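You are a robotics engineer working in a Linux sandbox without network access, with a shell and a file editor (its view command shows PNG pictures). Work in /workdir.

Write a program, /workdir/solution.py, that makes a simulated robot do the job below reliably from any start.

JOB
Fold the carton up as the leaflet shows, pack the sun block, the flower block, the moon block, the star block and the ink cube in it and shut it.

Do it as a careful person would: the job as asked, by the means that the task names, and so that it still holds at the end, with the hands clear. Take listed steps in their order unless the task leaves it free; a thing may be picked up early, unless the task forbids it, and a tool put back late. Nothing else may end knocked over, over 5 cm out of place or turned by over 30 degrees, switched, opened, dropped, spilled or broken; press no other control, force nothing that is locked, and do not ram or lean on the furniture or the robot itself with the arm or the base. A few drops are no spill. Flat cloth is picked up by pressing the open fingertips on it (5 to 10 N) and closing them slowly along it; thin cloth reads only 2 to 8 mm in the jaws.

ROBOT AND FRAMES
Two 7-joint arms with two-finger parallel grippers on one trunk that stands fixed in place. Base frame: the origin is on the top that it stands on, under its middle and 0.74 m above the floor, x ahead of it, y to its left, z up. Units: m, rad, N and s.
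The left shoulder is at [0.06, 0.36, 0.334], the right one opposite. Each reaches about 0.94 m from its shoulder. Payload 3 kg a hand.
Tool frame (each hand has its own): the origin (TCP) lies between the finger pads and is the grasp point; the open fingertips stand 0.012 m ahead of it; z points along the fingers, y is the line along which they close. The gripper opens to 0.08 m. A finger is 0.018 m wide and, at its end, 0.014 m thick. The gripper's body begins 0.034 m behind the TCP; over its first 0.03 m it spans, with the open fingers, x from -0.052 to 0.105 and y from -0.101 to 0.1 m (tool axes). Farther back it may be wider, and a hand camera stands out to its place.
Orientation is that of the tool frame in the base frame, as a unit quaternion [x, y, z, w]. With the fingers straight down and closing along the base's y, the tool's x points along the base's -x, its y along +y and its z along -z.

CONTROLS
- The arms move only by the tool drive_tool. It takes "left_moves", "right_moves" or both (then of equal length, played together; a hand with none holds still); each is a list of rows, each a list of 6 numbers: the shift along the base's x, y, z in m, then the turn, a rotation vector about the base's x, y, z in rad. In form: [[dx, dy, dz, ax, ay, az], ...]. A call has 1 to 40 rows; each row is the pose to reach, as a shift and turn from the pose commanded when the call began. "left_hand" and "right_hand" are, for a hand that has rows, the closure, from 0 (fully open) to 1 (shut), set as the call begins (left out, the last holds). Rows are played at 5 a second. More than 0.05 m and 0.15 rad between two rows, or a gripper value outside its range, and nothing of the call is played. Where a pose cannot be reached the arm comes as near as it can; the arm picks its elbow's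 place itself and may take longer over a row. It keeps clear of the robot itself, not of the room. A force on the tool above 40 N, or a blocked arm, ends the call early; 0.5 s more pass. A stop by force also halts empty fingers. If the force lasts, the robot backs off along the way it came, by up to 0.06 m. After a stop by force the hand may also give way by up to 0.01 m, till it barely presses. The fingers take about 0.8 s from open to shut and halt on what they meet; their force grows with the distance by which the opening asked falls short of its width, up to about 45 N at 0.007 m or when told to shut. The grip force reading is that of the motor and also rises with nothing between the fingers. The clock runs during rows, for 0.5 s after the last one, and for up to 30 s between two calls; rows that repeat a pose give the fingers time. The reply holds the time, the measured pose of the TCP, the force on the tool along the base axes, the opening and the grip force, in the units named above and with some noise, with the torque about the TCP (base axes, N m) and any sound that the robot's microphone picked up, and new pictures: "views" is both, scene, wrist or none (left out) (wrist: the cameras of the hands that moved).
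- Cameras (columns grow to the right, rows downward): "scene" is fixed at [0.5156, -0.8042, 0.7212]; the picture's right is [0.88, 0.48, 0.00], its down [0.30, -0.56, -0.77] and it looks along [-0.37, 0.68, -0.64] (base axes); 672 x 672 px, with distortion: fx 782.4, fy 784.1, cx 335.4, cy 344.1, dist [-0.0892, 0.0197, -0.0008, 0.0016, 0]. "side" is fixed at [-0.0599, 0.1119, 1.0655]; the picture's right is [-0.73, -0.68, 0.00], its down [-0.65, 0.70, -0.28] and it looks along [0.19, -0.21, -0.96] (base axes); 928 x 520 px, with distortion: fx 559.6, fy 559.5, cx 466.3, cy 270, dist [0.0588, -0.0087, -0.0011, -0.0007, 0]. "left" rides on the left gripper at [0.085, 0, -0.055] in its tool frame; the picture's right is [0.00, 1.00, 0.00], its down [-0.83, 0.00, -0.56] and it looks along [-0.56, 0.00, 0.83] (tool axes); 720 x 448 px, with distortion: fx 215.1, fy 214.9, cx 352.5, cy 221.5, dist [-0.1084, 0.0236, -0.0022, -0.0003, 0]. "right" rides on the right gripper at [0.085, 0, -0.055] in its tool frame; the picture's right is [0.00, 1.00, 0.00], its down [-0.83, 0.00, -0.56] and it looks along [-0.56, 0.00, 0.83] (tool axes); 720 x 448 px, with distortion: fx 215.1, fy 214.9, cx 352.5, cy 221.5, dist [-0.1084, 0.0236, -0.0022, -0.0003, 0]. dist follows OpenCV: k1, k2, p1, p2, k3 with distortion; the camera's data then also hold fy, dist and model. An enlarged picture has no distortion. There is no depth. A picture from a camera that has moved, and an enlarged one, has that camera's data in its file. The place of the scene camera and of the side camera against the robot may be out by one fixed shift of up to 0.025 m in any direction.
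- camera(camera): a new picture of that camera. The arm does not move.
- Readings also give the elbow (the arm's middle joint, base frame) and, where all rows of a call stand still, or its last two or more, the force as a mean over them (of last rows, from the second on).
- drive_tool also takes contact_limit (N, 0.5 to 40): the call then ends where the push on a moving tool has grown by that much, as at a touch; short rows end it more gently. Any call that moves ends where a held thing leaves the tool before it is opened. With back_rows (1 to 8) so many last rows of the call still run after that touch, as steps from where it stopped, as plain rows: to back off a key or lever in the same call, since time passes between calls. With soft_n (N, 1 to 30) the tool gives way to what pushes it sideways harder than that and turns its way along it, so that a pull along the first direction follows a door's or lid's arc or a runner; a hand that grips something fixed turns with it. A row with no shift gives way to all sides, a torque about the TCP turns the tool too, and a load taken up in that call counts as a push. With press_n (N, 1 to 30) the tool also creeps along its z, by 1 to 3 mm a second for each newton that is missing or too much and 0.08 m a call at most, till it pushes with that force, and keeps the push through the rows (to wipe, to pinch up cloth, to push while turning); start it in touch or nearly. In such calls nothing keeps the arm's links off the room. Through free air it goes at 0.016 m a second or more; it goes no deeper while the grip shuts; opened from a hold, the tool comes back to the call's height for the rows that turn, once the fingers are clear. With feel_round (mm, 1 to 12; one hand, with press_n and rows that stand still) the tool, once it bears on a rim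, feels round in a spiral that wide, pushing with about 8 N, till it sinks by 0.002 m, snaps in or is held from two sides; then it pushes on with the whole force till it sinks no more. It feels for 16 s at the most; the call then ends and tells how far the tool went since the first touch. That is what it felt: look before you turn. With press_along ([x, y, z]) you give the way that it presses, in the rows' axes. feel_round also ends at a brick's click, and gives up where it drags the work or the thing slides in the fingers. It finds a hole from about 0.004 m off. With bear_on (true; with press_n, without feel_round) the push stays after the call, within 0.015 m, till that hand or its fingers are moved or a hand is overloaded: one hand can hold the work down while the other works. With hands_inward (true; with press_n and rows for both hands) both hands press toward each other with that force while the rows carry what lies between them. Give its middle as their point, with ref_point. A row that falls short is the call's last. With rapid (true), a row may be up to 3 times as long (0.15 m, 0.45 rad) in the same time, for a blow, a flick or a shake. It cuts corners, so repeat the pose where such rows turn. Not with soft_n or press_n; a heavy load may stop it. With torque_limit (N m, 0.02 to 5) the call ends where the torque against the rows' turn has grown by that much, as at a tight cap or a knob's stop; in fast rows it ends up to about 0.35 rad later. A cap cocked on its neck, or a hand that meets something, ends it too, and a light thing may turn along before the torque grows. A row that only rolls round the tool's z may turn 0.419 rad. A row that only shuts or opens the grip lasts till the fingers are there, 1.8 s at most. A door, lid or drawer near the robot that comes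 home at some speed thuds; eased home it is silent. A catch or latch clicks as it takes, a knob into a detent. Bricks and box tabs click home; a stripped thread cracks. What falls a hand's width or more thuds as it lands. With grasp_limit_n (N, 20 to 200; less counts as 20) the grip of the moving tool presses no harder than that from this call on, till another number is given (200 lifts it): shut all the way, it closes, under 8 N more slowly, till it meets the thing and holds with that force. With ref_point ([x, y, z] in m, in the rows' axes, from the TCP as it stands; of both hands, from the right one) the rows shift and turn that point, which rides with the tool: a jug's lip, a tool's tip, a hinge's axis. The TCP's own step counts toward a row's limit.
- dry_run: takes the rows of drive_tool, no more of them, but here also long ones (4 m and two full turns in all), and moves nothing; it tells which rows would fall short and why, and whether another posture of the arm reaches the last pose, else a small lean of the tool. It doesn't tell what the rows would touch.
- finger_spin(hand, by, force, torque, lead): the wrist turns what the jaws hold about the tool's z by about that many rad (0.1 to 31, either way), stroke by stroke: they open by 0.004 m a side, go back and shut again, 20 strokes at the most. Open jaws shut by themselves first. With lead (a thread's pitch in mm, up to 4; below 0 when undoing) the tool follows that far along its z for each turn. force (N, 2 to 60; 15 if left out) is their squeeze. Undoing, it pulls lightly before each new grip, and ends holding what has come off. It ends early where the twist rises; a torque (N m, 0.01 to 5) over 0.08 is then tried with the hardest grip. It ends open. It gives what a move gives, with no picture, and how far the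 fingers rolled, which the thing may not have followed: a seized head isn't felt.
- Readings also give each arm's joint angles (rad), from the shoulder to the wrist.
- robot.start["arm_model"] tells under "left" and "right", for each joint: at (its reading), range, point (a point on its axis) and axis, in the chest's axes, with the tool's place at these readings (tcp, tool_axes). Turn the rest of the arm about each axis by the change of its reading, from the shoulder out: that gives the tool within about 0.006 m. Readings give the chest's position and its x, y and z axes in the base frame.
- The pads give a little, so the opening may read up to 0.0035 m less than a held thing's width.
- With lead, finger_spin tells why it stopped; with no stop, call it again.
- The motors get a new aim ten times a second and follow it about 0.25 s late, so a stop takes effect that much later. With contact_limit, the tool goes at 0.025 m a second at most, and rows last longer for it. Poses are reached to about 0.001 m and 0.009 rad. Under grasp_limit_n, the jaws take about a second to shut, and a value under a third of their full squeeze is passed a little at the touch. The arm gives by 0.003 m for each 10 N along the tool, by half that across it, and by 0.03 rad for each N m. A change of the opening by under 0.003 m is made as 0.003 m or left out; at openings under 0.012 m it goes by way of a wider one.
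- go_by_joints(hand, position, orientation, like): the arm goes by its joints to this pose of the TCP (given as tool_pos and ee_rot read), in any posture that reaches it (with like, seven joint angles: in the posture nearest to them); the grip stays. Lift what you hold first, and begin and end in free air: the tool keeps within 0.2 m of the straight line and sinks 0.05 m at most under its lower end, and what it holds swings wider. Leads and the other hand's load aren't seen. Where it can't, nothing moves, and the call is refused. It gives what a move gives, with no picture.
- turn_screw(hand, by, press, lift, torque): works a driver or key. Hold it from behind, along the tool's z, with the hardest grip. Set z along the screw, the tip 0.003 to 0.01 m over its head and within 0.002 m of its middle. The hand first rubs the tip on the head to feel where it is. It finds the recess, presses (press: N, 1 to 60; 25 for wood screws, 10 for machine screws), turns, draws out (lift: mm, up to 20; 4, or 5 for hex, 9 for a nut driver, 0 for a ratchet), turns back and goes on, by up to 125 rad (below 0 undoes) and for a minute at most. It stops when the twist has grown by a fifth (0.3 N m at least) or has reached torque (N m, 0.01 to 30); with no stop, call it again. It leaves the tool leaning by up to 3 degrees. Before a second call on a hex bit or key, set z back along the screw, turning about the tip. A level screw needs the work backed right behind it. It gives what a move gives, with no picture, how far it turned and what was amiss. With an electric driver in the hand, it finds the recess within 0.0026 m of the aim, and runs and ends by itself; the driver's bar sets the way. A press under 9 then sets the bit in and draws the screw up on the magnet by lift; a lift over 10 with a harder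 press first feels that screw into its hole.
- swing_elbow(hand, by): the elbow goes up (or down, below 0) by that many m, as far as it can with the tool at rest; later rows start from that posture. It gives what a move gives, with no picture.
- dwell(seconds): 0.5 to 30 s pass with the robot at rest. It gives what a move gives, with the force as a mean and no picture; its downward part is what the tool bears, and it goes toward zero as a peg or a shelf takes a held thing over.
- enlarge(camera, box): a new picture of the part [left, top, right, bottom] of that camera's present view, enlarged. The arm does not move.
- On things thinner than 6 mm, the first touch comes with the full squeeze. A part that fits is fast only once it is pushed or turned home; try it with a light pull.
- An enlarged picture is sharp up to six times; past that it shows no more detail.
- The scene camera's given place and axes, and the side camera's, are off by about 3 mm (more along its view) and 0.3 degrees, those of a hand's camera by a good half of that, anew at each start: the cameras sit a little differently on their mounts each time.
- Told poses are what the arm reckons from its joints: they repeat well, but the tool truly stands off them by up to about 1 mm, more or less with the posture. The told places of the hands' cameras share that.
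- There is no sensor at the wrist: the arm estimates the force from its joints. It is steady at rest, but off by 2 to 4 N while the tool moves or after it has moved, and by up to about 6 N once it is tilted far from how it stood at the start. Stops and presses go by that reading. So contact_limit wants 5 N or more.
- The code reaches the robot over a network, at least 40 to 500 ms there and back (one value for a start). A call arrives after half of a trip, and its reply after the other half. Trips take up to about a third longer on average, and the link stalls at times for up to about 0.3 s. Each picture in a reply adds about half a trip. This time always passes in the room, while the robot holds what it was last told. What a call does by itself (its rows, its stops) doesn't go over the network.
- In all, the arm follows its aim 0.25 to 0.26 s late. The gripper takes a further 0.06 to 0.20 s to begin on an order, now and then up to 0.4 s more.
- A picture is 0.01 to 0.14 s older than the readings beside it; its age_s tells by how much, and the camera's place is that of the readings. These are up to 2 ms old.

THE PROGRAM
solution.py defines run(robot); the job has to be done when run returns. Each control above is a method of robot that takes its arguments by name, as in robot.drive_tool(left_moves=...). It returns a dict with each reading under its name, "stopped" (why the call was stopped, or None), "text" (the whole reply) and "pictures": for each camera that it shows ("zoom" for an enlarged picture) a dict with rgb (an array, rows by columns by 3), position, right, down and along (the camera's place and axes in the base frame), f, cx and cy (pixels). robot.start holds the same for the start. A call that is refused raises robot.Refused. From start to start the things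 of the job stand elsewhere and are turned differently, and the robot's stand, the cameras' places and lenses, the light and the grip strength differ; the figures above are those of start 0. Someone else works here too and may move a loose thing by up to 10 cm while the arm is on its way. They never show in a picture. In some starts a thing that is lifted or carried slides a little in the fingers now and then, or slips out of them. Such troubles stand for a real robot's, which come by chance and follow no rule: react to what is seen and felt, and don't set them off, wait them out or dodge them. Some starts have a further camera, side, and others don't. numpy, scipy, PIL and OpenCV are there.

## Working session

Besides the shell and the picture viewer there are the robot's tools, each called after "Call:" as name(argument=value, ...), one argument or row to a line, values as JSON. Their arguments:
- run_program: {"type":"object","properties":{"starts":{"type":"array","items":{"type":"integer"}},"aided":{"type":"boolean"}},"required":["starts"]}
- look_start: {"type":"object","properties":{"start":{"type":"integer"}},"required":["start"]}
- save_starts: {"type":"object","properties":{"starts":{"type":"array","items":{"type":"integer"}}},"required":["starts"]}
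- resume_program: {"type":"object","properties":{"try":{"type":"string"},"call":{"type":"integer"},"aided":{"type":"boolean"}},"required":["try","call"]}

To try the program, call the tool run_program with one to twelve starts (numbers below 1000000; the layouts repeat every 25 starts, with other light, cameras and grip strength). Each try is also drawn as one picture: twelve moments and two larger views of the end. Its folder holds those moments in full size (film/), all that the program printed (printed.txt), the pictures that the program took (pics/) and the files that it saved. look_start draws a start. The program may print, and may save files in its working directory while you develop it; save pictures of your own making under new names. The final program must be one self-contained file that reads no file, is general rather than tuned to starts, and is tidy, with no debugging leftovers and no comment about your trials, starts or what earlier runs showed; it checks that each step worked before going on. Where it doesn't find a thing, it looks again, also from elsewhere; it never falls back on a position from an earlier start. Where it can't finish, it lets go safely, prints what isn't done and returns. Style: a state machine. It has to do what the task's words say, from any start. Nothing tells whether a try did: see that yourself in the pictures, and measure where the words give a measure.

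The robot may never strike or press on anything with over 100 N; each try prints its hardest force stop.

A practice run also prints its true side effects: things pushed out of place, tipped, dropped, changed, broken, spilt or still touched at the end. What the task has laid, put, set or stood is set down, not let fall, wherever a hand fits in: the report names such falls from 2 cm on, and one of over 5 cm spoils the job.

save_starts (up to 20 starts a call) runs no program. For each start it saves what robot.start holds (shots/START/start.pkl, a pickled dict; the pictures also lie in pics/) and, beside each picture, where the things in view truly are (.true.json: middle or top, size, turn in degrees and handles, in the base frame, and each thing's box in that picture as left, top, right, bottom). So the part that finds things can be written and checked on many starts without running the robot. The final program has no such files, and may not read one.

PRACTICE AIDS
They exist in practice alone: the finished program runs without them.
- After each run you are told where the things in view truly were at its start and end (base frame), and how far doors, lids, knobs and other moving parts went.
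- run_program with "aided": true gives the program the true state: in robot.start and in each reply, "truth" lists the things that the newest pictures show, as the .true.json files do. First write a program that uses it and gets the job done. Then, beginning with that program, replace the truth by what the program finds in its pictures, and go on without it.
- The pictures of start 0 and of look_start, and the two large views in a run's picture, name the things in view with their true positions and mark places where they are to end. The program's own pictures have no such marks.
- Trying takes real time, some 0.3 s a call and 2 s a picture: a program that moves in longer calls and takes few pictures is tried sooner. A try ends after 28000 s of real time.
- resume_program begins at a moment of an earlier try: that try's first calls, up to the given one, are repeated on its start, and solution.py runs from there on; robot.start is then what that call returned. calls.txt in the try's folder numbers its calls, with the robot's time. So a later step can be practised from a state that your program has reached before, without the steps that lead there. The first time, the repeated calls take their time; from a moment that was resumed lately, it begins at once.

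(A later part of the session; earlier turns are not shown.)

```bash
cd /workdir; cat > truths.py <<'E'
import json,glob,pickle,sys
for s in sorted(int(x.split('/')[1]) for x in glob.glob('shots/*')):
    T={}
    for f in glob.glob(f'shots/{s}/pics/*.true.json'):
        for t in json.load(open(f))['things']: T[t['name']]=t
    d=pickle.load(open(f'shots/{s}/start.pkl','rb'))
    print(s, list(d['pictures']), d['left_tool_pos'], d['right_tool_pos'])
    for n in ['carton','carton inside','sun block','star block','box folding leaflet','blue basket']:
        if n in T: t=T[n]; print('   ',n,t.get('centre',t.get('top')),t['size'],t['yaw'])
    print('    ',[n for n in T if n not in ['carton','carton inside','sun block','star block','box folding leaflet','blue basket']])
E
python3 truths.py
```

```text
0 ['scene', 'right', 'left', 'side'] [0.5625, 0.3465, 0.2901] [0.6279, -0.1494, 0.2971]
    carton [0.136, -0.174, 0.002] [0.163, 0.143, 0.003] 165.0
    carton inside [0.136, -0.175, 0.003] [0.136, 0.106] 165.0
    sun block [0.053, 0.096, 0.014] [0.03, 0.03, 0.02] -85.0
    star block [0.296, 0.116, 0.014] [0.03, 0.03, 0.02] -85.0
    box folding leaflet [0.461, -0.238, 0.133] [0.42, 0.193, 0.265] -96.0
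    blue basket [0.478, 0.29, 0.04] [0.29, 0.22, 0.08] -90.0
     ['flower block', 'moon block', 'ink cube', 'yellow t-shirt']
1 ['scene', 'right', 'left', 'side'] [0.5571, 0.0542, 0.338] [0.445, -0.5136, 0.3424]
    carton [0.144, 0.151, 0.002] [0.163, 0.143, 0.003] -4.0
    carton inside [0.144, 0.153, 0.003] [0.136, 0.106] -4.0
    sun block [0.251, -0.142, 0.014] [0.03, 0.03, 0.02] 88.0
    star block [0.007, -0.132, 0.014] [0.03, 0.03, 0.02] 88.0
     ['flower block', 'moon block', 'ink cube', 'desk fan vanes', 'desk fan speed dial', 'desk fan']
2 ['scene', 'right', 'left', 'side'] [0.5481, 0.3888, 0.2407] [0.5797, -0.076, 0.2799]
    carton [0.129, -0.153, 0.002] [0.163, 0.143, 0.003] -179.0
    carton inside [0.129, -0.154, 0.003] [0.136, 0.106] -179.0
    sun block [0.042, 0.113, 0.014] [0.03, 0.03, 0.02] -88.0
    star block [0.286, 0.122, 0.014] [0.03, 0.03, 0.02] -88.0
    box folding leaflet [0.473, -0.155, 0.133] [0.42, 0.193, 0.265] -84.0
    blue basket [0.478, 0.29, 0.04] [0.29, 0.22, 0.08] -90.0
     ['flower block', 'moon block', 'ink cube', 'yellow t-shirt', 'carton left front ear', 'carton left side']
3 ['scene', 'right', 'left', 'side'] [0.5863, 0.3144, 0.3156] [0.6052, -0.115, 0.2946]
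    carton [0.146, -0.139, 0.002] [0.163, 0.143, 0.003] 166.0
    carton inside [0.146, -0.141, 0.003] [0.136, 0.106] 166.0
    sun block [0.027, 0.115, 0.014] [0.03, 0.03, 0.02] -92.0
    star block [0.271, 0.108, 0.014] [0.03, 0.03, 0.02] -92.0
    box folding leaflet [0.452, -0.194, 0.133] [0.42, 0.193, 0.265] -101.0
    blue basket [0.478, 0.29, 0.04] [0.29, 0.22, 0.08] -90.0
     ['flower block', 'moon block', 'ink cube', 'yellow t-shirt', 'carton left front ear']
4 ['scene', 'right', 'left', 'side'] [0.5501, 0.2887, 0.3212] [0.5466, -0.2218, 0.3084]
    carton [0.123, -0.158, 0.002] [0.163, 0.143, 0.003] 151.0
    carton inside [0.122, -0.16, 0.003] [0.136, 0.106] 151.0
    sun block [0.071, 0.113, 0.014] [0.03, 0.03, 0.02] -91.0
    star block [0.315, 0.107, 0.014] [0.03, 0.03, 0.02] -91.0
    box folding leaflet [0.423, -0.196, 0.133] [0.42, 0.193, 0.265] -90.0
    blue basket [0.478, 0.29, 0.04] [0.29, 0.22, 0.08] -90.0
     ['flower block', 'moon block', 'ink cube', 'yellow t-shirt', 'carton left front ear']
5 ['scene', 'right', 'left', 'side'] [0.4815, 0.4041, 0.3362] [0.5294, -0.0428, 0.3278]
    carton [0.183, -0.108, 0.002] [0.163, 0.143, 0.003] -146.0
    carton inside [0.184, -0.109, 0.003] [0.136, 0.106] -146.0
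    sun block [0.022, 0.133, 0.014] [0.03, 0.03, 0.02] -85.0
    star block [0.265, 0.156, 0.014] [0.03, 0.03, 0.02] -85.0
    box folding leaflet [0.51, -0.051, 0.133] [0.42, 0.193, 0.265] -89.0
    blue basket [0.478, 0.34, 0.04] [0.29, 0.22, 0.08] -90.0
     ['flower block', 'moon block', 'ink cube', 'yellow t-shirt', 'carton left back ear', 'carton left lid wing', 'carton left side']
6 ['scene', 'right', 'left', 'side'] [0.6247, 0.2931, 0.3353] [0.6484, -0.1972, 0.2523]
    carton [0.137, -0.119, 0.002] [0.163, 0.143, 0.003] 174.0
    carton inside [0.137, -0.121, 0.003] [0.136, 0.106] 174.0
    sun block [0.069, 0.113, 0.014] [0.03, 0.03, 0.02] -94.0
    star block [0.312, 0.095, 0.014] [0.03, 0.03, 0.02] -94.0
    box folding leaflet [0.421, -0.248, 0.133] [0.42, 0.193, 0.265] -88.0
    blue basket [0.478, 0.29, 0.04] [0.29, 0.22, 0.08] -90.0
     ['flower block', 'moon block', 'ink cube', 'yellow t-shirt']
7 ['scene', 'right', 'left', 'side'] [0.519, 0.4262, 0.2345] [0.5934, -0.1835, 0.329]
    carton [0.107, -0.188, 0.002] [0.163, 0.143, 0.003] 162.0
    carton inside [0.107, -0.19, 0.003] [0.136, 0.106] 162.0
    sun block [0.035, 0.104, 0.014] [0.03, 0.03, 0.02] -85.0
    star block [0.278, 0.125, 0.014] [0.03, 0.03, 0.02] -85.0
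    box folding leaflet [0.401, -0.256, 0.133] [0.42, 0.193, 0.265] -91.0
    blue basket [0.478, 0.29, 0.04] [0.29, 0.22, 0.08] -90.0
     ['flower block', 'moon block', 'ink cube', 'yellow t-shirt']
8 ['scene', 'right', 'left', 'side'] [0.4861, 0.3924, 0.2853] [0.6429, -0.1683, 0.2406]
    carton [0.13, -0.146, 0.002] [0.163, 0.143, 0.003] 172.0
    carton inside [0.13, -0.148, 0.003] [0.136, 0.106] 172.0
    sun block [0.043, 0.131, 0.014] [0.03, 0.03, 0.02] -87.0
    star block [0.287, 0.145, 0.014] [0.03, 0.03, 0.02] -87.0
    box folding leaflet [0.4, -0.226, 0.133] [0.42, 0.193, 0.265] -95.0
    blue basket [0.478, 0.34, 0.04] [0.29, 0.22, 0.08] -90.0
     ['flower block', 'moon block', 'ink cube', 'yellow t-shirt']
9 ['scene', 'right', 'left', 'side'] [0.5087, 0.4382, 0.2953] [0.6279, -0.0411, 0.3355]
    carton [0.191, -0.113, 0.002] [0.163, 0.143, 0.003] 148.0
    carton inside [0.19, -0.115, 0.003] [0.136, 0.106] 148.0
    sun block [0.041, 0.165, 0.014] [0.03, 0.03, 0.02] -97.0
    star block [0.283, 0.134, 0.014] [0.03, 0.03, 0.02] -97.0
    box folding leaflet [0.497, -0.111, 0.133] [0.42, 0.193, 0.265] -99.0
    blue basket [0.478, 0.34, 0.04] [0.29, 0.22, 0.08] -90.0
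     ['flower block', 'moon block', 'ink cube', 'yellow t-shirt', 'carton left front ear']
10 ['scene', 'right', 'left', 'side'] [0.4378, 0.3604, 0.3321] [0.6057, -0.0887, 0.2872]
    carton [0.162, -0.109, 0.002] [0.163, 0.143, 0.003] -173.0
    carton inside [0.162, -0.111, 0.003] [0.136, 0.106] -173.0
    sun block [0.059, 0.13, 0.014] [0.03, 0.03, 0.02] -87.0
    star block [0.303, 0.143, 0.014] [0.03, 0.03, 0.02] -87.0
    box folding leaflet [0.496, -0.122, 0.133] [0.42, 0.193, 0.265] -83.0
    blue basket [0.478, 0.34, 0.04] [0.29, 0.22, 0.08] -90.0
     ['flower block', 'moon block', 'ink cube', 'yellow t-shirt', 'carton left side', 'carton left back ear']
11 ['scene', 'right', 'left', 'side'] [0.5271, 0.2898, 0.2762] [0.5872, -0.1653, 0.2838]
    carton [0.138, -0.196, 0.002] [0.163, 0.143, 0.003] -176.0
    carton inside [0.138, -0.198, 0.003] [0.136, 0.106] -176.0
    sun block [0.025, 0.113, 0.014] [0.03, 0.03, 0.02] -90.0
    star block [0.269, 0.113, 0.014] [0.03, 0.03, 0.02] -90.0
    box folding leaflet [0.445, -0.177, 0.133] [0.42, 0.193, 0.265] -81.0
    blue basket [0.478, 0.29, 0.04] [0.29, 0.22, 0.08] -90.0
     ['flower block', 'moon block', 'ink cube', 'yellow t-shirt', 'carton left side']
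12 ['scene', 'right', 'left', 'side'] [0.4926, 0.3461, 0.3157] [0.6793, -0.0397, 0.2445]
    carton [0.19, -0.155, 0.002] [0.163, 0.143, 0.003] 172.0
    carton inside [0.19, -0.157, 0.003] [0.136, 0.106] 172.0
    sun block [0.049, 0.151, 0.014] [0.03, 0.03, 0.02] -95.0
    star block [0.292, 0.128, 0.014] [0.03, 0.03, 0.02] -95.0
    box folding leaflet [0.5, -0.056, 0.133] [0.42, 0.193, 0.265] -84.0
    blue basket [0.478, 0.34, 0.04] [0.29, 0.22, 0.08] -90.0
     ['flower block', 'moon block', 'ink cube', 'yellow t-shirt', 'carton left front ear']
13 ['scene', 'right', 'left', 'side'] [0.5131, 0.4339, 0.2672] [0.6215, -0.0742, 0.2739]
    carton [0.116, -0.143, 0.002] [0.163, 0.143, 0.003] 170.0
    carton inside [0.116, -0.144, 0.003] [0.136, 0.106] 170.0
    sun block [0.062, 0.093, 0.014] [0.03, 0.03, 0.02] -85.0
    star block [0.304, 0.116, 0.014] [0.03, 0.03, 0.02] -85.0
    box folding leaflet [0.414, -0.175, 0.133] [0.42, 0.193, 0.265] -91.0
    blue basket [0.478, 0.29, 0.04] [0.29, 0.22, 0.08] -90.0
     ['flower block', 'moon block', 'ink cube', 'yellow t-shirt']
14 ['scene', 'right', 'left', 'side'] [0.5311, 0.4116, 0.2451] [0.5981, -0.1305, 0.2922]
    carton [0.207, -0.119, 0.002] [0.163, 0.143, 0.003] 167.0
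    carton inside [0.207, -0.121, 0.003] [0.136, 0.106] 167.0
    sun block [0.071, 0.15, 0.014] [0.03, 0.03, 0.02] -101.0
    star block [0.311, 0.103, 0.014] [0.03, 0.03, 0.02] -101.0
    box folding leaflet [0.519, -0.086, 0.133] [0.42, 0.193, 0.265] -91.0
    blue basket [0.478, 0.34, 0.04] [0.29, 0.22, 0.08] -90.0
     ['flower block', 'moon block', 'ink cube', 'yellow t-shirt', 'carton left front ear', 'carton left side', 'carton left back ear']
15 ['scene', 'right', 'left', 'side'] [0.4986, 0.3953, 0.3407] [0.598, 0.0109, 0.2327]
    carton [0.161, -0.119, 0.002] [0.163, 0.143, 0.003] -171.0
    carton inside [0.161, -0.121, 0.003] [0.136, 0.106] -171.0
    sun block [0.032, 0.123, 0.014] [0.03, 0.03, 0.02] -87.0
    star block [0.276, 0.138, 0.014] [0.03, 0.03, 0.02] -87.0
    box folding leaflet [0.524, -0.063, 0.133] [0.42, 0.193, 0.265] -91.0
    blue basket [0.478, 0.34, 0.04] [0.29, 0.22, 0.08] -90.0
     ['flower block', 'moon block', 'ink cube', 'yellow t-shirt', 'carton left front ear', 'carton left side', 'carton left back ear']
16 ['scene', 'right', 'left', 'side'] [0.4389, 0.4686, 0.3423] [0.4857, 0.006, 0.2914]
    carton [0.134, -0.138, 0.002] [0.163, 0.143, 0.003] -179.0
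    carton inside [0.134, -0.14, 0.003] [0.136, 0.106] -179.0
    sun block [0.021, 0.169, 0.014] [0.03, 0.03, 0.02] -104.0
    star block [0.258, 0.11, 0.014] [0.03, 0.03, 0.02] -104.0
    box folding leaflet [0.423, -0.174, 0.133] [0.42, 0.193, 0.265] -96.0
    blue basket [0.478, 0.34, 0.04] [0.29, 0.22, 0.08] -90.0
     ['flower block', 'moon block', 'ink cube', 'yellow t-shirt', 'carton left front ear', 'carton left side', 'carton left back ear']
17 ['scene', 'right', 'left', 'side'] [0.5297, 0.1697, 0.2963] [0.5087, -0.256, 0.3339]
    carton [0.15, -0.178, 0.002] [0.163, 0.143, 0.003] 169.0
    carton inside [0.149, -0.18, 0.003] [0.136, 0.106] 169.0
    sun block [0.007, 0.101, 0.014] [0.03, 0.03, 0.02] -88.0
    star block [0.251, 0.107, 0.014] [0.03, 0.03, 0.02] -88.0
    box folding leaflet [0.453, -0.193, 0.133] [0.42, 0.193, 0.265] -78.0
    blue basket [0.478, 0.29, 0.04] [0.29, 0.22, 0.08] -90.0
     ['flower block', 'moon block', 'ink cube', 'yellow t-shirt', 'carton left side', 'carton left back ear', 'carton left front ear']
18 ['scene', 'right', 'left', 'side'] [0.5557, 0.4233, 0.304] [0.5976, -0.0541, 0.2776]
    carton [0.158, -0.137, 0.002] [0.163, 0.143, 0.003] 147.0
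    carton inside [0.157, -0.139, 0.003] [0.136, 0.106] 147.0
    sun block [0.033, 0.158, 0.014] [0.03, 0.03, 0.02] -96.0
    star block [0.276, 0.132, 0.014] [0.03, 0.03, 0.02] -96.0
    box folding leaflet [0.419, -0.222, 0.133] [0.42, 0.193, 0.265] -96.0
    blue basket [0.478, 0.34, 0.04] [0.29, 0.22, 0.08] -90.0
     ['flower block', 'moon block', 'ink cube', 'yellow t-shirt', 'carton left front ear']
19 ['scene', 'right', 'left', 'side'] [0.5188, 0.4271, 0.3262] [0.5594, -0.0399, 0.3204]
    carton [0.179, -0.134, 0.002] [0.163, 0.143, 0.003] 173.0
    carton inside [0.179, -0.136, 0.003] [0.136, 0.106] 173.0
    sun block [0.048, 0.152, 0.014] [0.03, 0.03, 0.02] -92.0
    star block [0.292, 0.143, 0.014] [0.03, 0.03, 0.02] -92.0
    box folding leaflet [0.514, -0.087, 0.133] [0.42, 0.193, 0.265] -89.0
    blue basket [0.478, 0.34, 0.04] [0.29, 0.22, 0.08] -90.0
     ['flower block', 'moon block', 'ink cube', 'yellow t-shirt', 'carton left front ear', 'carton left side']
20 ['scene', 'right', 'left', 'side'] [0.3658, 0.4089, 0.301] [0.6185, 0.0413, 0.2786]
    carton [0.244, -0.093, 0.002] [0.163, 0.143, 0.003] -165.0
    carton inside [0.245, -0.095, 0.003] [0.136, 0.106] -165.0
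    sun block [0.041, 0.163, 0.014] [0.03, 0.03, 0.02] -95.0
    star block [0.284, 0.144, 0.014] [0.03, 0.03, 0.02] -95.0
    box folding leaflet [0.515, -0.046, 0.133] [0.42, 0.193, 0.265] -88.0
    blue basket [0.478, 0.34, 0.04] [0.29, 0.22, 0.08] -90.0
     ['flower block', 'moon block', 'ink cube', 'yellow t-shirt', 'carton left side', 'carton left front ear', 'carton left back ear', 'order tray']
21 ['scene', 'right', 'left', 'side'] [0.4811, 0.2965, 0.3057] [0.6806, -0.1362, 0.25]
    carton [0.152, -0.149, 0.002] [0.163, 0.143, 0.003] 166.0
    carton inside [0.152, -0.151, 0.003] [0.136, 0.106] 166.0
    sun block [0.023, 0.11, 0.014] [0.03, 0.03, 0.02] -82.0
    star block [0.265, 0.145, 0.014] [0.03, 0.03, 0.02] -82.0
    box folding leaflet [0.432, -0.184, 0.133] [0.42, 0.193, 0.265] -102.0
    blue basket [0.478, 0.34, 0.04] [0.29, 0.22, 0.08] -90.0
     ['flower block', 'moon block', 'ink cube', 'yellow t-shirt']
22 ['scene', 'right', 'left', 'side'] [0.6238, 0.2525, 0.2442] [0.6062, -0.2833, 0.2769]
    carton [0.179, -0.177, 0.002] [0.163, 0.143, 0.003] -152.0
    carton inside [0.18, -0.179, 0.003] [0.136, 0.106] -152.0
    sun block [0.042, 0.123, 0.014] [0.03, 0.03, 0.02] -96.0
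    star block [0.284, 0.099, 0.014] [0.03, 0.03, 0.02] -96.0
    box folding leaflet [0.482, -0.206, 0.133] [0.42, 0.193, 0.265] -79.0
    blue basket [0.478, 0.29, 0.04] [0.29, 0.22, 0.08] -90.0
     ['flower block', 'moon block', 'ink cube', 'yellow t-shirt', 'carton left lid wing', 'carton left back ear', 'carton lid flap', 'fabric ink pad', 'carton lid']
23 ['scene', 'right', 'left', 'side'] [0.5038, 0.4594, 0.3324] [0.4049, -0.0694, 0.2336]
    carton [0.167, -0.091, 0.002] [0.163, 0.143, 0.003] 160.0
    carton inside [0.166, -0.092, 0.003] [0.136, 0.106] 160.0
    sun block [0.045, 0.144, 0.014] [0.03, 0.03, 0.02] -91.0
    star block [0.289, 0.138, 0.014] [0.03, 0.03, 0.02] -91.0
    box folding leaflet [0.462, -0.05, 0.133] [0.42, 0.193, 0.265] -87.0
    blue basket [0.478, 0.34, 0.04] [0.29, 0.22, 0.08] -90.0
     ['flower block', 'moon block', 'ink cube', 'carton left front ear', 'carton left side', 'carton front wall', 'yellow t-shirt', 'carton wall top', 'carton inner wall', 'carton left back ear']
24 ['scene', 'right', 'left', 'side'] [0.5795, 0.0237, 0.2401] [0.4482, -0.3694, 0.2981]
    carton [0.169, 0.13, 0.002] [0.163, 0.143, 0.003] 15.0
    carton inside [0.169, 0.132, 0.003] [0.136, 0.106] 15.0
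    sun block [0.24, -0.138, 0.014] [0.03, 0.03, 0.02] 96.0
    star block [-0.003, -0.161, 0.014] [0.03, 0.03, 0.02] 96.0
     ['flower block', 'moon block', 'ink cube', 'carton right front ear', 'carton right side', 'desk fan vanes', 'desk fan speed dial', 'carton inner wall', 'carton wall top']
25 ['scene', 'right', 'left', 'side'] [0.4835, 0.3311, 0.2775] [0.5154, -0.1751, 0.3127]
    carton [0.136, -0.174, 0.002] [0.163, 0.143, 0.003] 165.0
    carton inside [0.136, -0.175, 0.003] [0.136, 0.106] 165.0
    sun block [0.053, 0.096, 0.014] [0.03, 0.03, 0.02] -85.0
    star block [0.296, 0.116, 0.014] [0.03, 0.03, 0.02] -85.0
    box folding leaflet [0.461, -0.238, 0.133] [0.42, 0.193, 0.265] -96.0
    blue basket [0.478, 0.29, 0.04] [0.29, 0.22, 0.08] -90.0
     ['flower block', 'moon block', 'ink cube', 'yellow t-shirt', 'carton left front ear', 'carton left side', 'carton left back ear']
26 ['scene', 'right', 'left', 'side'] [0.6011, 0.0464, 0.3014] [0.513, -0.4344, 0.2497]
    carton [0.144, 0.151, 0.002] [0.163, 0.143, 0.003] -4.0
    carton inside [0.144, 0.153, 0.003] [0.136, 0.106] -4.0
    sun block [0.251, -0.142, 0.014] [0.03, 0.03, 0.02] 88.0
    star block [0.007, -0.132, 0.014] [0.03, 0.03, 0.02] 88.0
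     ['flower block', 'moon block', 'ink cube', 'desk fan speed dial', 'desk fan vanes', 'desk fan', 'right low cupboard door']
50 ['scene', 'right', 'left', 'side'] [0.5209, 0.3549, 0.2924] [0.6373, -0.2048, 0.3231]
    carton [0.136, -0.174, 0.002] [0.163, 0.143, 0.003] 165.0
    carton inside [0.136, -0.175, 0.003] [0.136, 0.106] 165.0
    sun block [0.053, 0.096, 0.014] [0.03, 0.03, 0.02] -85.0
    star block [0.296, 0.116, 0.014] [0.03, 0.03, 0.02] -85.0
    box folding leaflet [0.461, -0.238, 0.133] [0.42, 0.193, 0.265] -96.0
    blue basket [0.478, 0.29, 0.04] [0.29, 0.22, 0.08] -90.0
     ['flower block', 'moon block', 'ink cube', 'yellow t-shirt']
```

View /workdir/runs/002_start1/pics/000_scene.png

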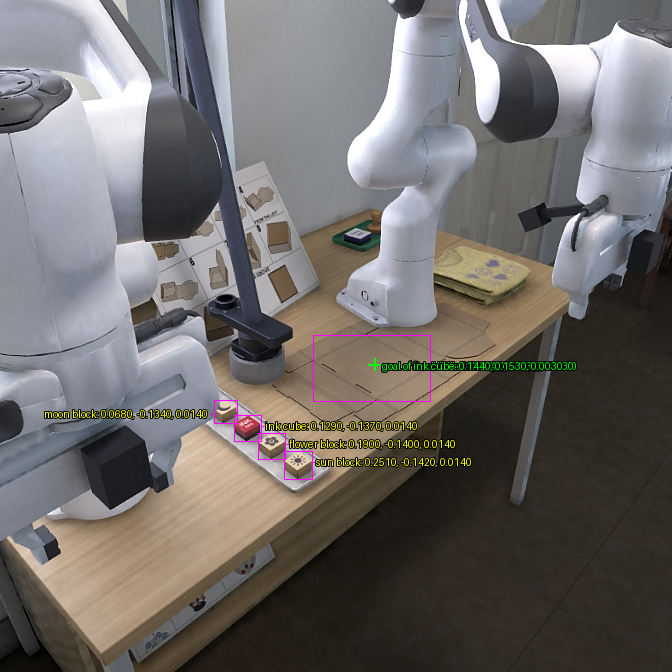

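```bash
cd /workdir; cat > solution.py <<'E'
import numpy as np
from PIL import Image
def proj(c,p):
    d=np.array(p)-c['position']; z=d@c['along']
    return c['cx']+c['f']*(d@c['right'])/z, c['cy']+c['f']*(d@c['down'])/z
def run(robot):
    print(dir(robot))
    s=robot.start
    T={t['name']:t for t in s['truth']} if isinstance(s['truth'],list) else s['truth']
    print(s['truth'])
    for cam in ['scene','side']:
        c=s['pictures'][cam]
        for n,w in [('box folding leaflet',0.25),('carton',0.27)]:
            p=T[n]['centre']; u,v=proj(c,p); r=w*c['f']/((np.array(p)-c['position'])@c['along'])
            H,W=c['rgb'].shape[:2]
            box=[int(max(0,u-r)),int(max(0,v-r)),int(min(W,u+r)),int(min(H,v+r))]
            o=robot.enlarge(camera=cam,box=box)
            print(o['text'], {k:(v if k!='rgb' else v.shape) for k,v in o['pictures']['zoom'].items()})
            if n!='carton' and cam=='scene':
                for i in range(2):
                    for j in range(2):
                        b=[int(u-r+i*r),int(v-r*0.8+j*r*0.7),int(u+i*r),int(v+r*0.1+j*r*0.7)]
                        robot.enlarge(camera=cam,box=b)
E
```

```text
(no output)
```

Call:
run_program(
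  starts=[4],
  aided=true,
)

```text
start 4: the program ran to its end; ended at 6 s after 8 calls; force stops 0; side effects: none; picture: runs/004_start4/film.png
truly, at the start (base frame, m): carton middle [0.123, -0.158, 0.002], turned 151.0 degrees; sun block middle [0.071, 0.113, 0.014], turned -91.0 degrees; carton inside top [0.122, -0.16, 0.003], turned 151.0 degrees; flower block middle [0.132, 0.112, 0.014], turned -91.0 degrees; moon block middle [0.254, 0.109, 0.014], turned -91.0 degrees; star block middle [0.315, 0.107, 0.014], turned -91.0 degrees; ink cube middle [0.193, 0.11, 0.014], turned -91.0 degrees; box folding leaflet middle [0.423, -0.196, 0.133], turned -90.0 degrees; yellow t-shirt middle [0.481, 0.3, 0.036], its own corners (two of the hem, then the upper outer ends) [[0.402, 0.295, 0.005], [0.474, 0.303, 0.005], [0.53, 0.201, 0.005], [0.426, 0.376, 0.005]], the middle of its top edge [0.565, 0.277, 0.009], 20% lying open; blue basket middle [0.478, 0.29, 0.04], turned -90.0 degrees; carton left front ear middle [0.262, -0.124, 0.002], turned to -0.0 degrees (shut 90.0, open 0.0)
truly, at the end (base frame, m): carton middle [0.123, -0.158, 0.002], turned 151.0 degrees; sun block middle [0.071, 0.113, 0.014], turned -91.0 degrees; carton inside top [0.122, -0.16, 0.003], turned 151.0 degrees; flower block middle [0.132, 0.112, 0.014], turned -91.0 degrees; moon block middle [0.254, 0.109, 0.014], turned -91.0 degrees; star block middle [0.315, 0.107, 0.014], turned -91.0 degrees; ink cube middle [0.193, 0.11, 0.014], turned -91.0 degrees; box folding leaflet middle [0.423, -0.196, 0.133], turned -90.0 degrees; yellow t-shirt middle [0.481, 0.3, 0.036], its own corners (two of the hem, then the upper outer ends) [[0.402, 0.295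, 0.005], [0.474, 0.303, 0.005], [0.53, 0.201, 0.005], [0.426, 0.376, 0.005]], the middle of its top edge [0.565, 0.277, 0.009], 20% lying open; blue basket middle [0.478, 0.29, 0.04], turned -90.0 degrees; carton left front ear middle [0.262, -0.124, 0.002], turned to -0.0 degrees (shut 90.0, open 0.0)
truly, parts that move: carton left front ear turns from 90 (shut) to 0 (open) degrees: -0 at the start, -0 to -0 on the way, -0 at the end
_z': [0.004, 0.024]}, {'name': 'moon block', 'centre': [0.254, 0.109, 0.014], 'size': [0.03, 0.03, 0.02], 'yaw': -91.0, 'tilt': 0, 'foot_top_z': [0.004, 0.024]}, {'name': 'star block', 'centre': [0.315, 0.107, 0.014], 'size': [0.03, 0.03, 0.02], 'yaw': -91.0, 'tilt': 0, 'foot_top_z': [0.004, 0.024]}, {'name': 'ink cube', 'centre': [0.193, 0.11, 0.014], 'size': [0.031, 0.031, 0.02], 'yaw': -91.0, 'tilt': 0, 'foot_top_z': [0.004, 0.024]}, {'name': 'box folding leaflet', 'centre': [0.423, -0.196, 0.133], 'size': [0.42, 0.193, 0.265], 'yaw': -90.0, 'tilt': 0, 'foot_top_z': [0.0, 0.265]}, {'name': 'yellow t-shirt', 'centre': [0.481, 0.3, 0.036], 'corners': [[0.38, 0.35, 0.008], [0.528, 0.182, 0.012], [0.58, 0.265, 0.006], [0.41, 0.399, 0.008]], 'top_z': 0.115, 'own_corners': [[0.402, 0.295, 0.005], [0.474, 0.303, 0.005], [0.53, 0.201, 0.005], [0.426, 0.376, 0.005]], 'lies_open': 0.2, 'neck': [0.565, 0.277, 0.009]}, {'name': 'blue basket', 'centre': [0.478, 0.29, 0.04], 'size': [0.29, 0.22, 0.08], 'yaw': -90.0, 'tilt': 0, 'foot_top_z': [0.0, 0.08]}, {'name': 'carton left front ear', 'centre': [0.262, -0.124, 0.002], 'handles': [[0.265, -0.099, 0.002]], 'moves': 'turns', 'axis': [0.88, -0.48, 0.0], 'pivot': [0.249, -0.15, 0.002], 'now': -0.0, 'shut_open': [90.0, 0.0]}]
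2.96 times; it has an f, cx and cy of its own {'position': array([-0.0938, -0.0072,  0.865 ]), 'right': array([-0.1077, -0.9942,  0.    ]), 'down': array([-0.9205,  0.0997, -0.3779]), 'along': array([ 0.3757, -0.0407, -0.9259]), 'f': 1141.1, 'cx': 159.9, 'cy': 629.9, 'age_s': 0.038, 'rgb': (672, 672, 3)}
2.79 times; it has an f, cx and cy of its own {'position': array([-0.0938, -0.0072,  0.865 ]), 'right': array([-0.1077, -0.9942,  0.    ]), 'down': array([-0.9205,  0.0997, -0.3779]), 'along': array([ 0.3757, -0.0407, -0.9259]), 'f': 1074.2, 'cx': 178.0, 'cy': 196.5, 'age_s': 0.033, 'rgb': (672, 672, 3)}
1.13 times; it has an f, cx and cy of its own {'position': array([ 0.4058, -0.999 ,  0.3146]), 'right': array([0.9312, 0.3646, 0.    ]), 'down': array([ 0.0767, -0.1958, -0.9776]), 'along': array([-0.3564,  0.9103, -0.2103]), 'f': 797.8, 'cx': 387.3, 'cy': 237.7, 'age_s': 0.024, 'rgb': (518, 928, 3)}
1.43 times; it has an f, cx and cy of its own {'position': array([ 0.4058, -0.999 ,  0.3146]), 'right': array([0.9312, 0.3646, 0.    ]), 'down': array([ 0.0767, -0.1958, -0.9776]), 'along': array([-0.3564,  0.9103, -0.2103]), 'f': 1008.2, 'cx': 418.5, 'cy': 163.7, 'age_s': 0.021, 'rgb': (518, 928, 3)}
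```

```bash
cd /workdir; ls -R runs/004_start4; cat runs/004_start4/printed.txt | head -3 | cut -c1-1500; cat runs/004_start4/calls.txt
```

```text
runs/004_start4:
calls.txt
film
film.png
pics
printed.txt
solution.py

runs/004_start4/film:
00_0s.png
01_0s.png
02_0s.png
03_5s.png
04_5s.png
05_5s.png
06_5s.png
07_5s.png
08_5s.png
09_6s.png
10_6s.png
11_6s.png

runs/004_start4/pics:
000_left.json
000_left.png
000_right.json
000_right.png
000_scene.json
000_scene.png
000_side.json
000_side.png
001_zoom.json
001_zoom.png
002_zoom.json
002_zoom.png
003_zoom.json
003_zoom.png
004_zoom.json
004_zoom.png
005_zoom.json
005_zoom.png
006_zoom.json
006_zoom.png
007_zoom.json
007_zoom.png
008_zoom.json
008_zoom.png
['Refused', '__class__', '__delattr__', '__dict__', '__dir__', '__doc__', '__eq__', '__firstlineno__', '__format__', '__ge__', '__getattr__', '__getattribute__', '__getstate__', '__gt__', '__hash__', '__init__', '__init_subclass__', '__le__', '__lt__', '__module__', '__ne__', '__new__', '__reduce__', '__reduce_ex__', '__repr__', '__setattr__', '__sizeof__', '__static_attributes__', '__str__', '__subclasshook__', '__weakref__', '_answer', '_n', 'start']
[{'name': 'carton', 'centre': [0.123, -0.158, 0.002], 'size': [0.163, 0.143, 0.003], 'yaw': 151.0, 'tilt': 0, 'foot_top_z': [0.0, 0.003]}, {'name': 'sun block', 'centre': [0.071, 0.113, 0.014], 'size': [0.03, 0.03, 0.02], 'yaw': -91.0, 'tilt': 0, 'foot_top_z': [0.004, 0.024]}, {'name': 'carton inside', 'top': [0.122, -0.16, 0.003], 'size': [0.136, 0.106], 'yaw': 151.0}, {'name': 'flower block', 'centre': [0.132, 0.112, 0.014], 'size': [0.03, 0.03, 0.02], 'yaw': -91.0, 'tilt': 0, 'foot_top_z': [0.004, 0.024]}, {'name': 'moon block', 'centre': [0.254, 0.109, 0.014], 'size': [0.03, 0.03, 0.02], 'yaw': -91.0, 'tilt': 0, 'foot_top_z':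 [0.004, 0.024]}, {'name': 'star block', 'centre': [0.315, 0.107, 0.014], 'size': [0.03, 0.03, 0.02], 'yaw': -91.0, 'tilt': 0, 'foot_top_z': [0.004, 0.024]}, {'name': 'ink cube', 'centre': [0.193, 0.11, 0.014], 'size': [0.031, 0.031, 0.02], 'yaw': -91.0, 'tilt': 0, 'foot_top_z': [0.004, 0.024]}, {'name': 'box folding leaflet', 'centre': [0.423, -0.196, 0.133], 'size': [0.42, 0.193, 0.265], 'yaw': -90.0, 'tilt': 0, 'foot_top_z': [0.0, 0.265]}, {'name': 'yellow t-shirt', 'centre': [0.481, 0.3, 0.036], 'corners': [[0.38, 0.35, 0.008], [0.528, 0.182, 0.012], [0.58, 0.265, 0.006], [0.41, 0.399, 0.008]], 'top_z': 0.115, 'own_corners': [[0.402, 0.295, 0.005], [0.474, 0.303, 0.005], [0.53, 0.201, 0.005], [0.426, 0.376, 0.005]], 'lies_open': 0.2, 'neck': [0.565, 0.277, 0.009]}, {'name': 'blue basket', 'centre': [0.478, 0.29, 0.04], 'size': [0.29, 0.22, 0.08], 
2.96 times; it has an f, cx and cy of its own {'position': array([-0.0938, -0.0072,  0.865 ]), 'right': array([-0.1077, -0.9942,  0.    ]), 'down': array([-0.9205,  0.0997, -0.3779]), 'along': array([ 0.3757, -0.0407, -0.9259]), 'f': 1141.1, 'cx': 159.9, 'cy': 629.9, 'age_s': 0.038, 'rgb': (672, 672, 3)}
1 0.3 s enlarge
2 1.0 s enlarge
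3 1.8 s enlarge
4 2.5 s enlarge
5 3.2 s enlarge
6 3.9 s enlarge
7 4.7 s enlarge
8 5.4 s enlarge
```

```bash
cd /workdir; python3 -c "
from PIL import Image
W=Image.new('RGB',(1344,1344))
for k,(i,j) in zip([2,3,4,5],[(0,0),(0,1),(1,0),(1,1)]):
    W.paste(Image.open(f'runs/004_start4/pics/00{k}_zoom.png'),(i*672,j*672))
W.save('v/leaf.png')"
```

```text
(no output)
```

View /workdir/v/leaf.png

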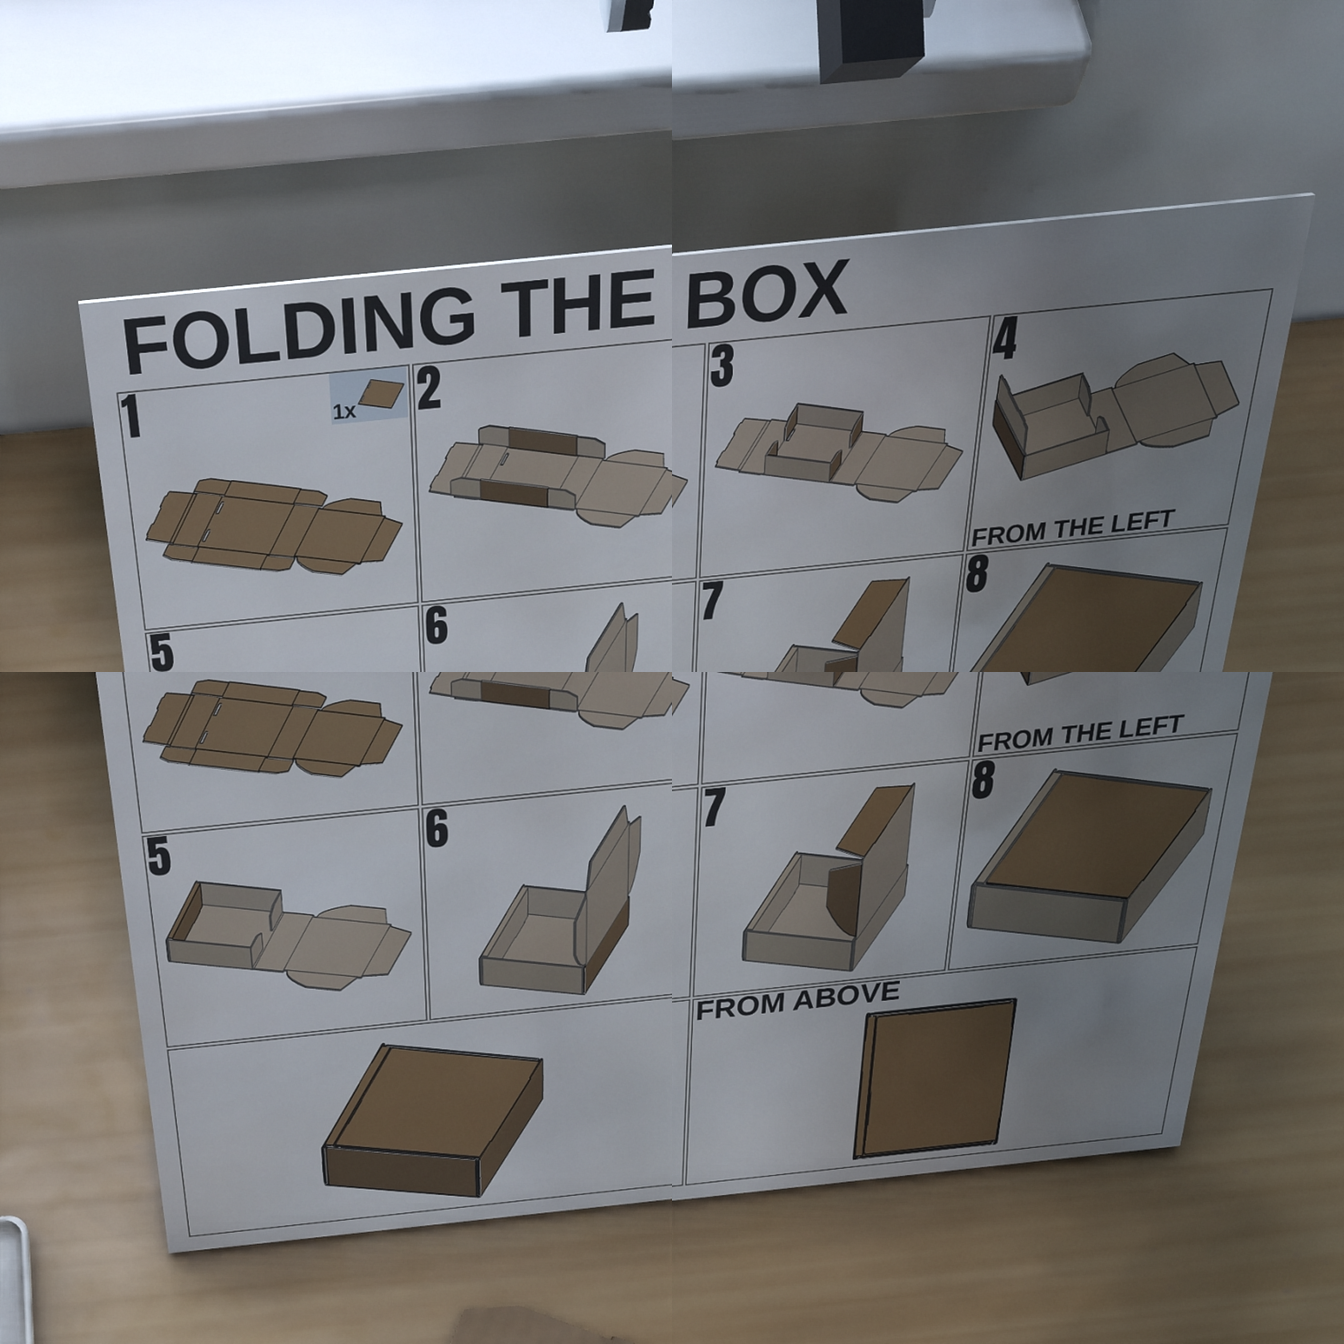

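View /workdir/runs/004_start4/pics/006_zoom.png

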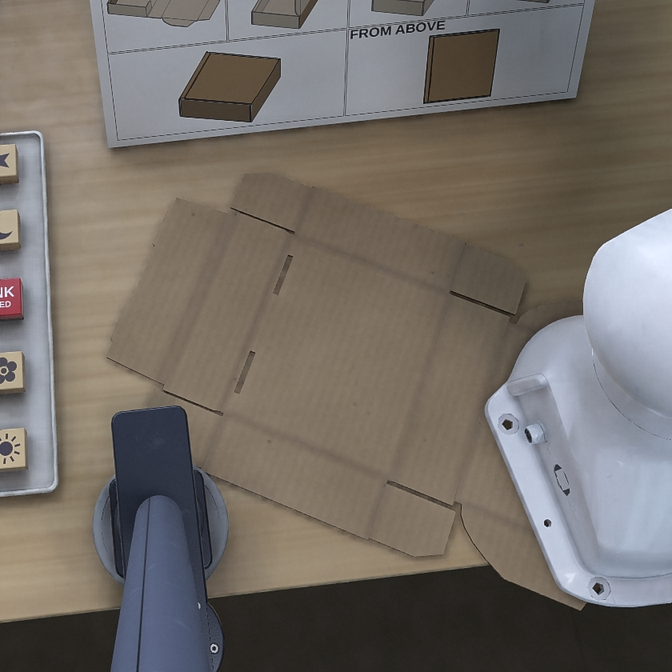

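View /workdir/runs/004_start4/film.png

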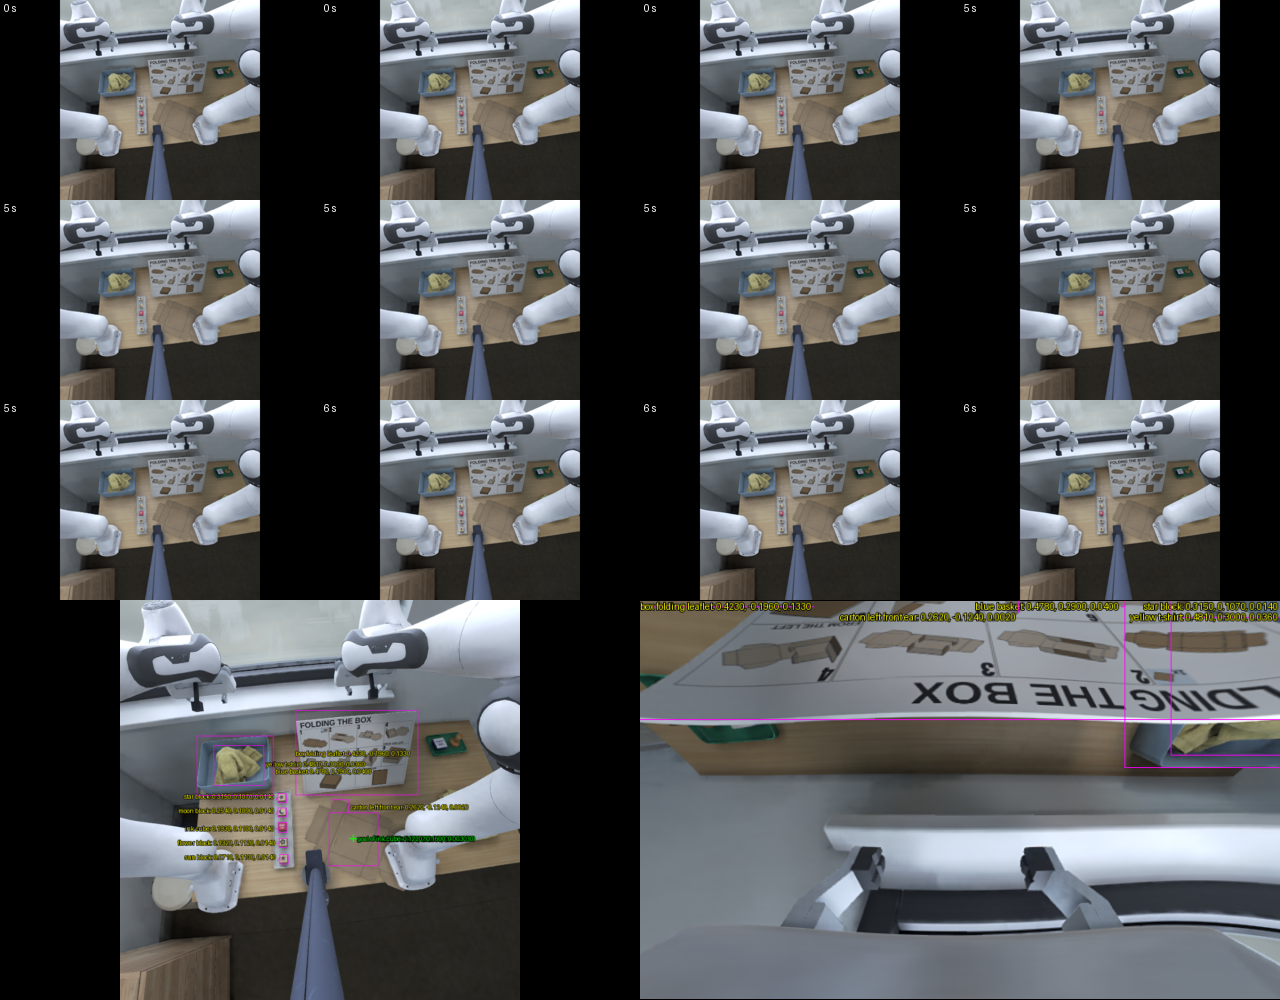

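```bash
cd /workdir; cat > parts.py <<'E'
import json,glob,pickle,sys,numpy as np
P={}
for s in sorted(int(x.split('/')[1]) for x in glob.glob('shots/*')):
    T={}
    for f in glob.glob(f'shots/{s}/pics/*.true.json'):
        for t in json.load(open(f))['things']: T[t['name']]=t
    c=T['carton']; a=np.radians(c['yaw']); R=np.array([[np.cos(a),-np.sin(a),0],[np.sin(a),np.cos(a),0],[0,0,1]])
    o=np.array(c['centre']); o[2]=0
    for n,t in T.items():
        if n.startswith('carton ') and 'pivot' in t:
            P.setdefault(n,[]).append(np.r_[(np.array(t['centre'])-o)@R,(np.array(t['pivot'])-o)@R,np.array(t['axis'])@R,(np.array(t['handles'][0])-o)@R,t['shut_open']])
np.set_printoptions(precision=4,suppress=True,linewidth=200)
for n,v in P.items(): print(n,len(v),np.mean(v,0))
E
python3 parts.py
cat > rect.py <<'E'
import json,glob,pickle,sys,numpy as np,cv2
def project(c,P):
    d=P-np.array(c['position']); z=d@np.array(c['along']); x=d@np.array(c['right'])/z; y=d@np.array(c['down'])/z
    if 'dist' in c:
        k1,k2,p1,p2,k3=c['dist']; r2=x*x+y*y; g=1+k1*r2+k2*r2**2+k3*r2**3
        x,y=x*g+2*p1*x*y+p2*(r2+2*x*x), y*g+p1*(r2+2*y*y)+2*p2*x*y
    return c['cx']+c['f']*x, c['cy']+c.get('fy',c['f'])*y
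E
cat > solution.py <<'E'
import numpy as np
from PIL import Image
def proj(c,p):
    d=np.array(p)-c['position']; z=d@c['along']
    return c['cx']+c['f']*(d@c['right'])/z, c['cy']+c['f']*(d@c['down'])/z
def run(robot):
    s=robot.start
    T={t['name']:t for t in s['truth']}
    cam='side'
    c=s['pictures'][cam]
    a=np.radians(T['carton']['yaw']); ey=np.array([-np.sin(a),np.cos(a),0])
    for dy,w in [(0.05,0.25),(-0.08,0.09),(0.05,0.09),(0.19,0.09)]:
        p=np.array(T['carton']['centre'])+dy*ey; u,v=proj(c,p); r=w*c['f']/((np.array(p)-c['position'])@c['along'])
        H,W=c['rgb'].shape[:2]
        box=[int(max(0,u-r*W/H)),int(max(0,v-r)),int(min(W,u+r*W/H)),int(min(H,v+r))]
        o=robot.enlarge(camera=cam,box=box)
        print([t for t in o['truth'] if 'carton' in t['name']])
E
```

```text
Traceback (most recent call last):
  File "/workdir/parts.py", line 11, in <module>
    P.setdefault(n,[]).append(np.r_[(np.array(t['centre'])-o)@R,(np.array(t['pivot'])-o)@R,np.array(t['axis'])@R,(np.array(t['handles'][0])-o)@R,t['shut_open']])
                                                                                                                           ~^^^^^^^^^^^
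KeyError: 'handles'
```

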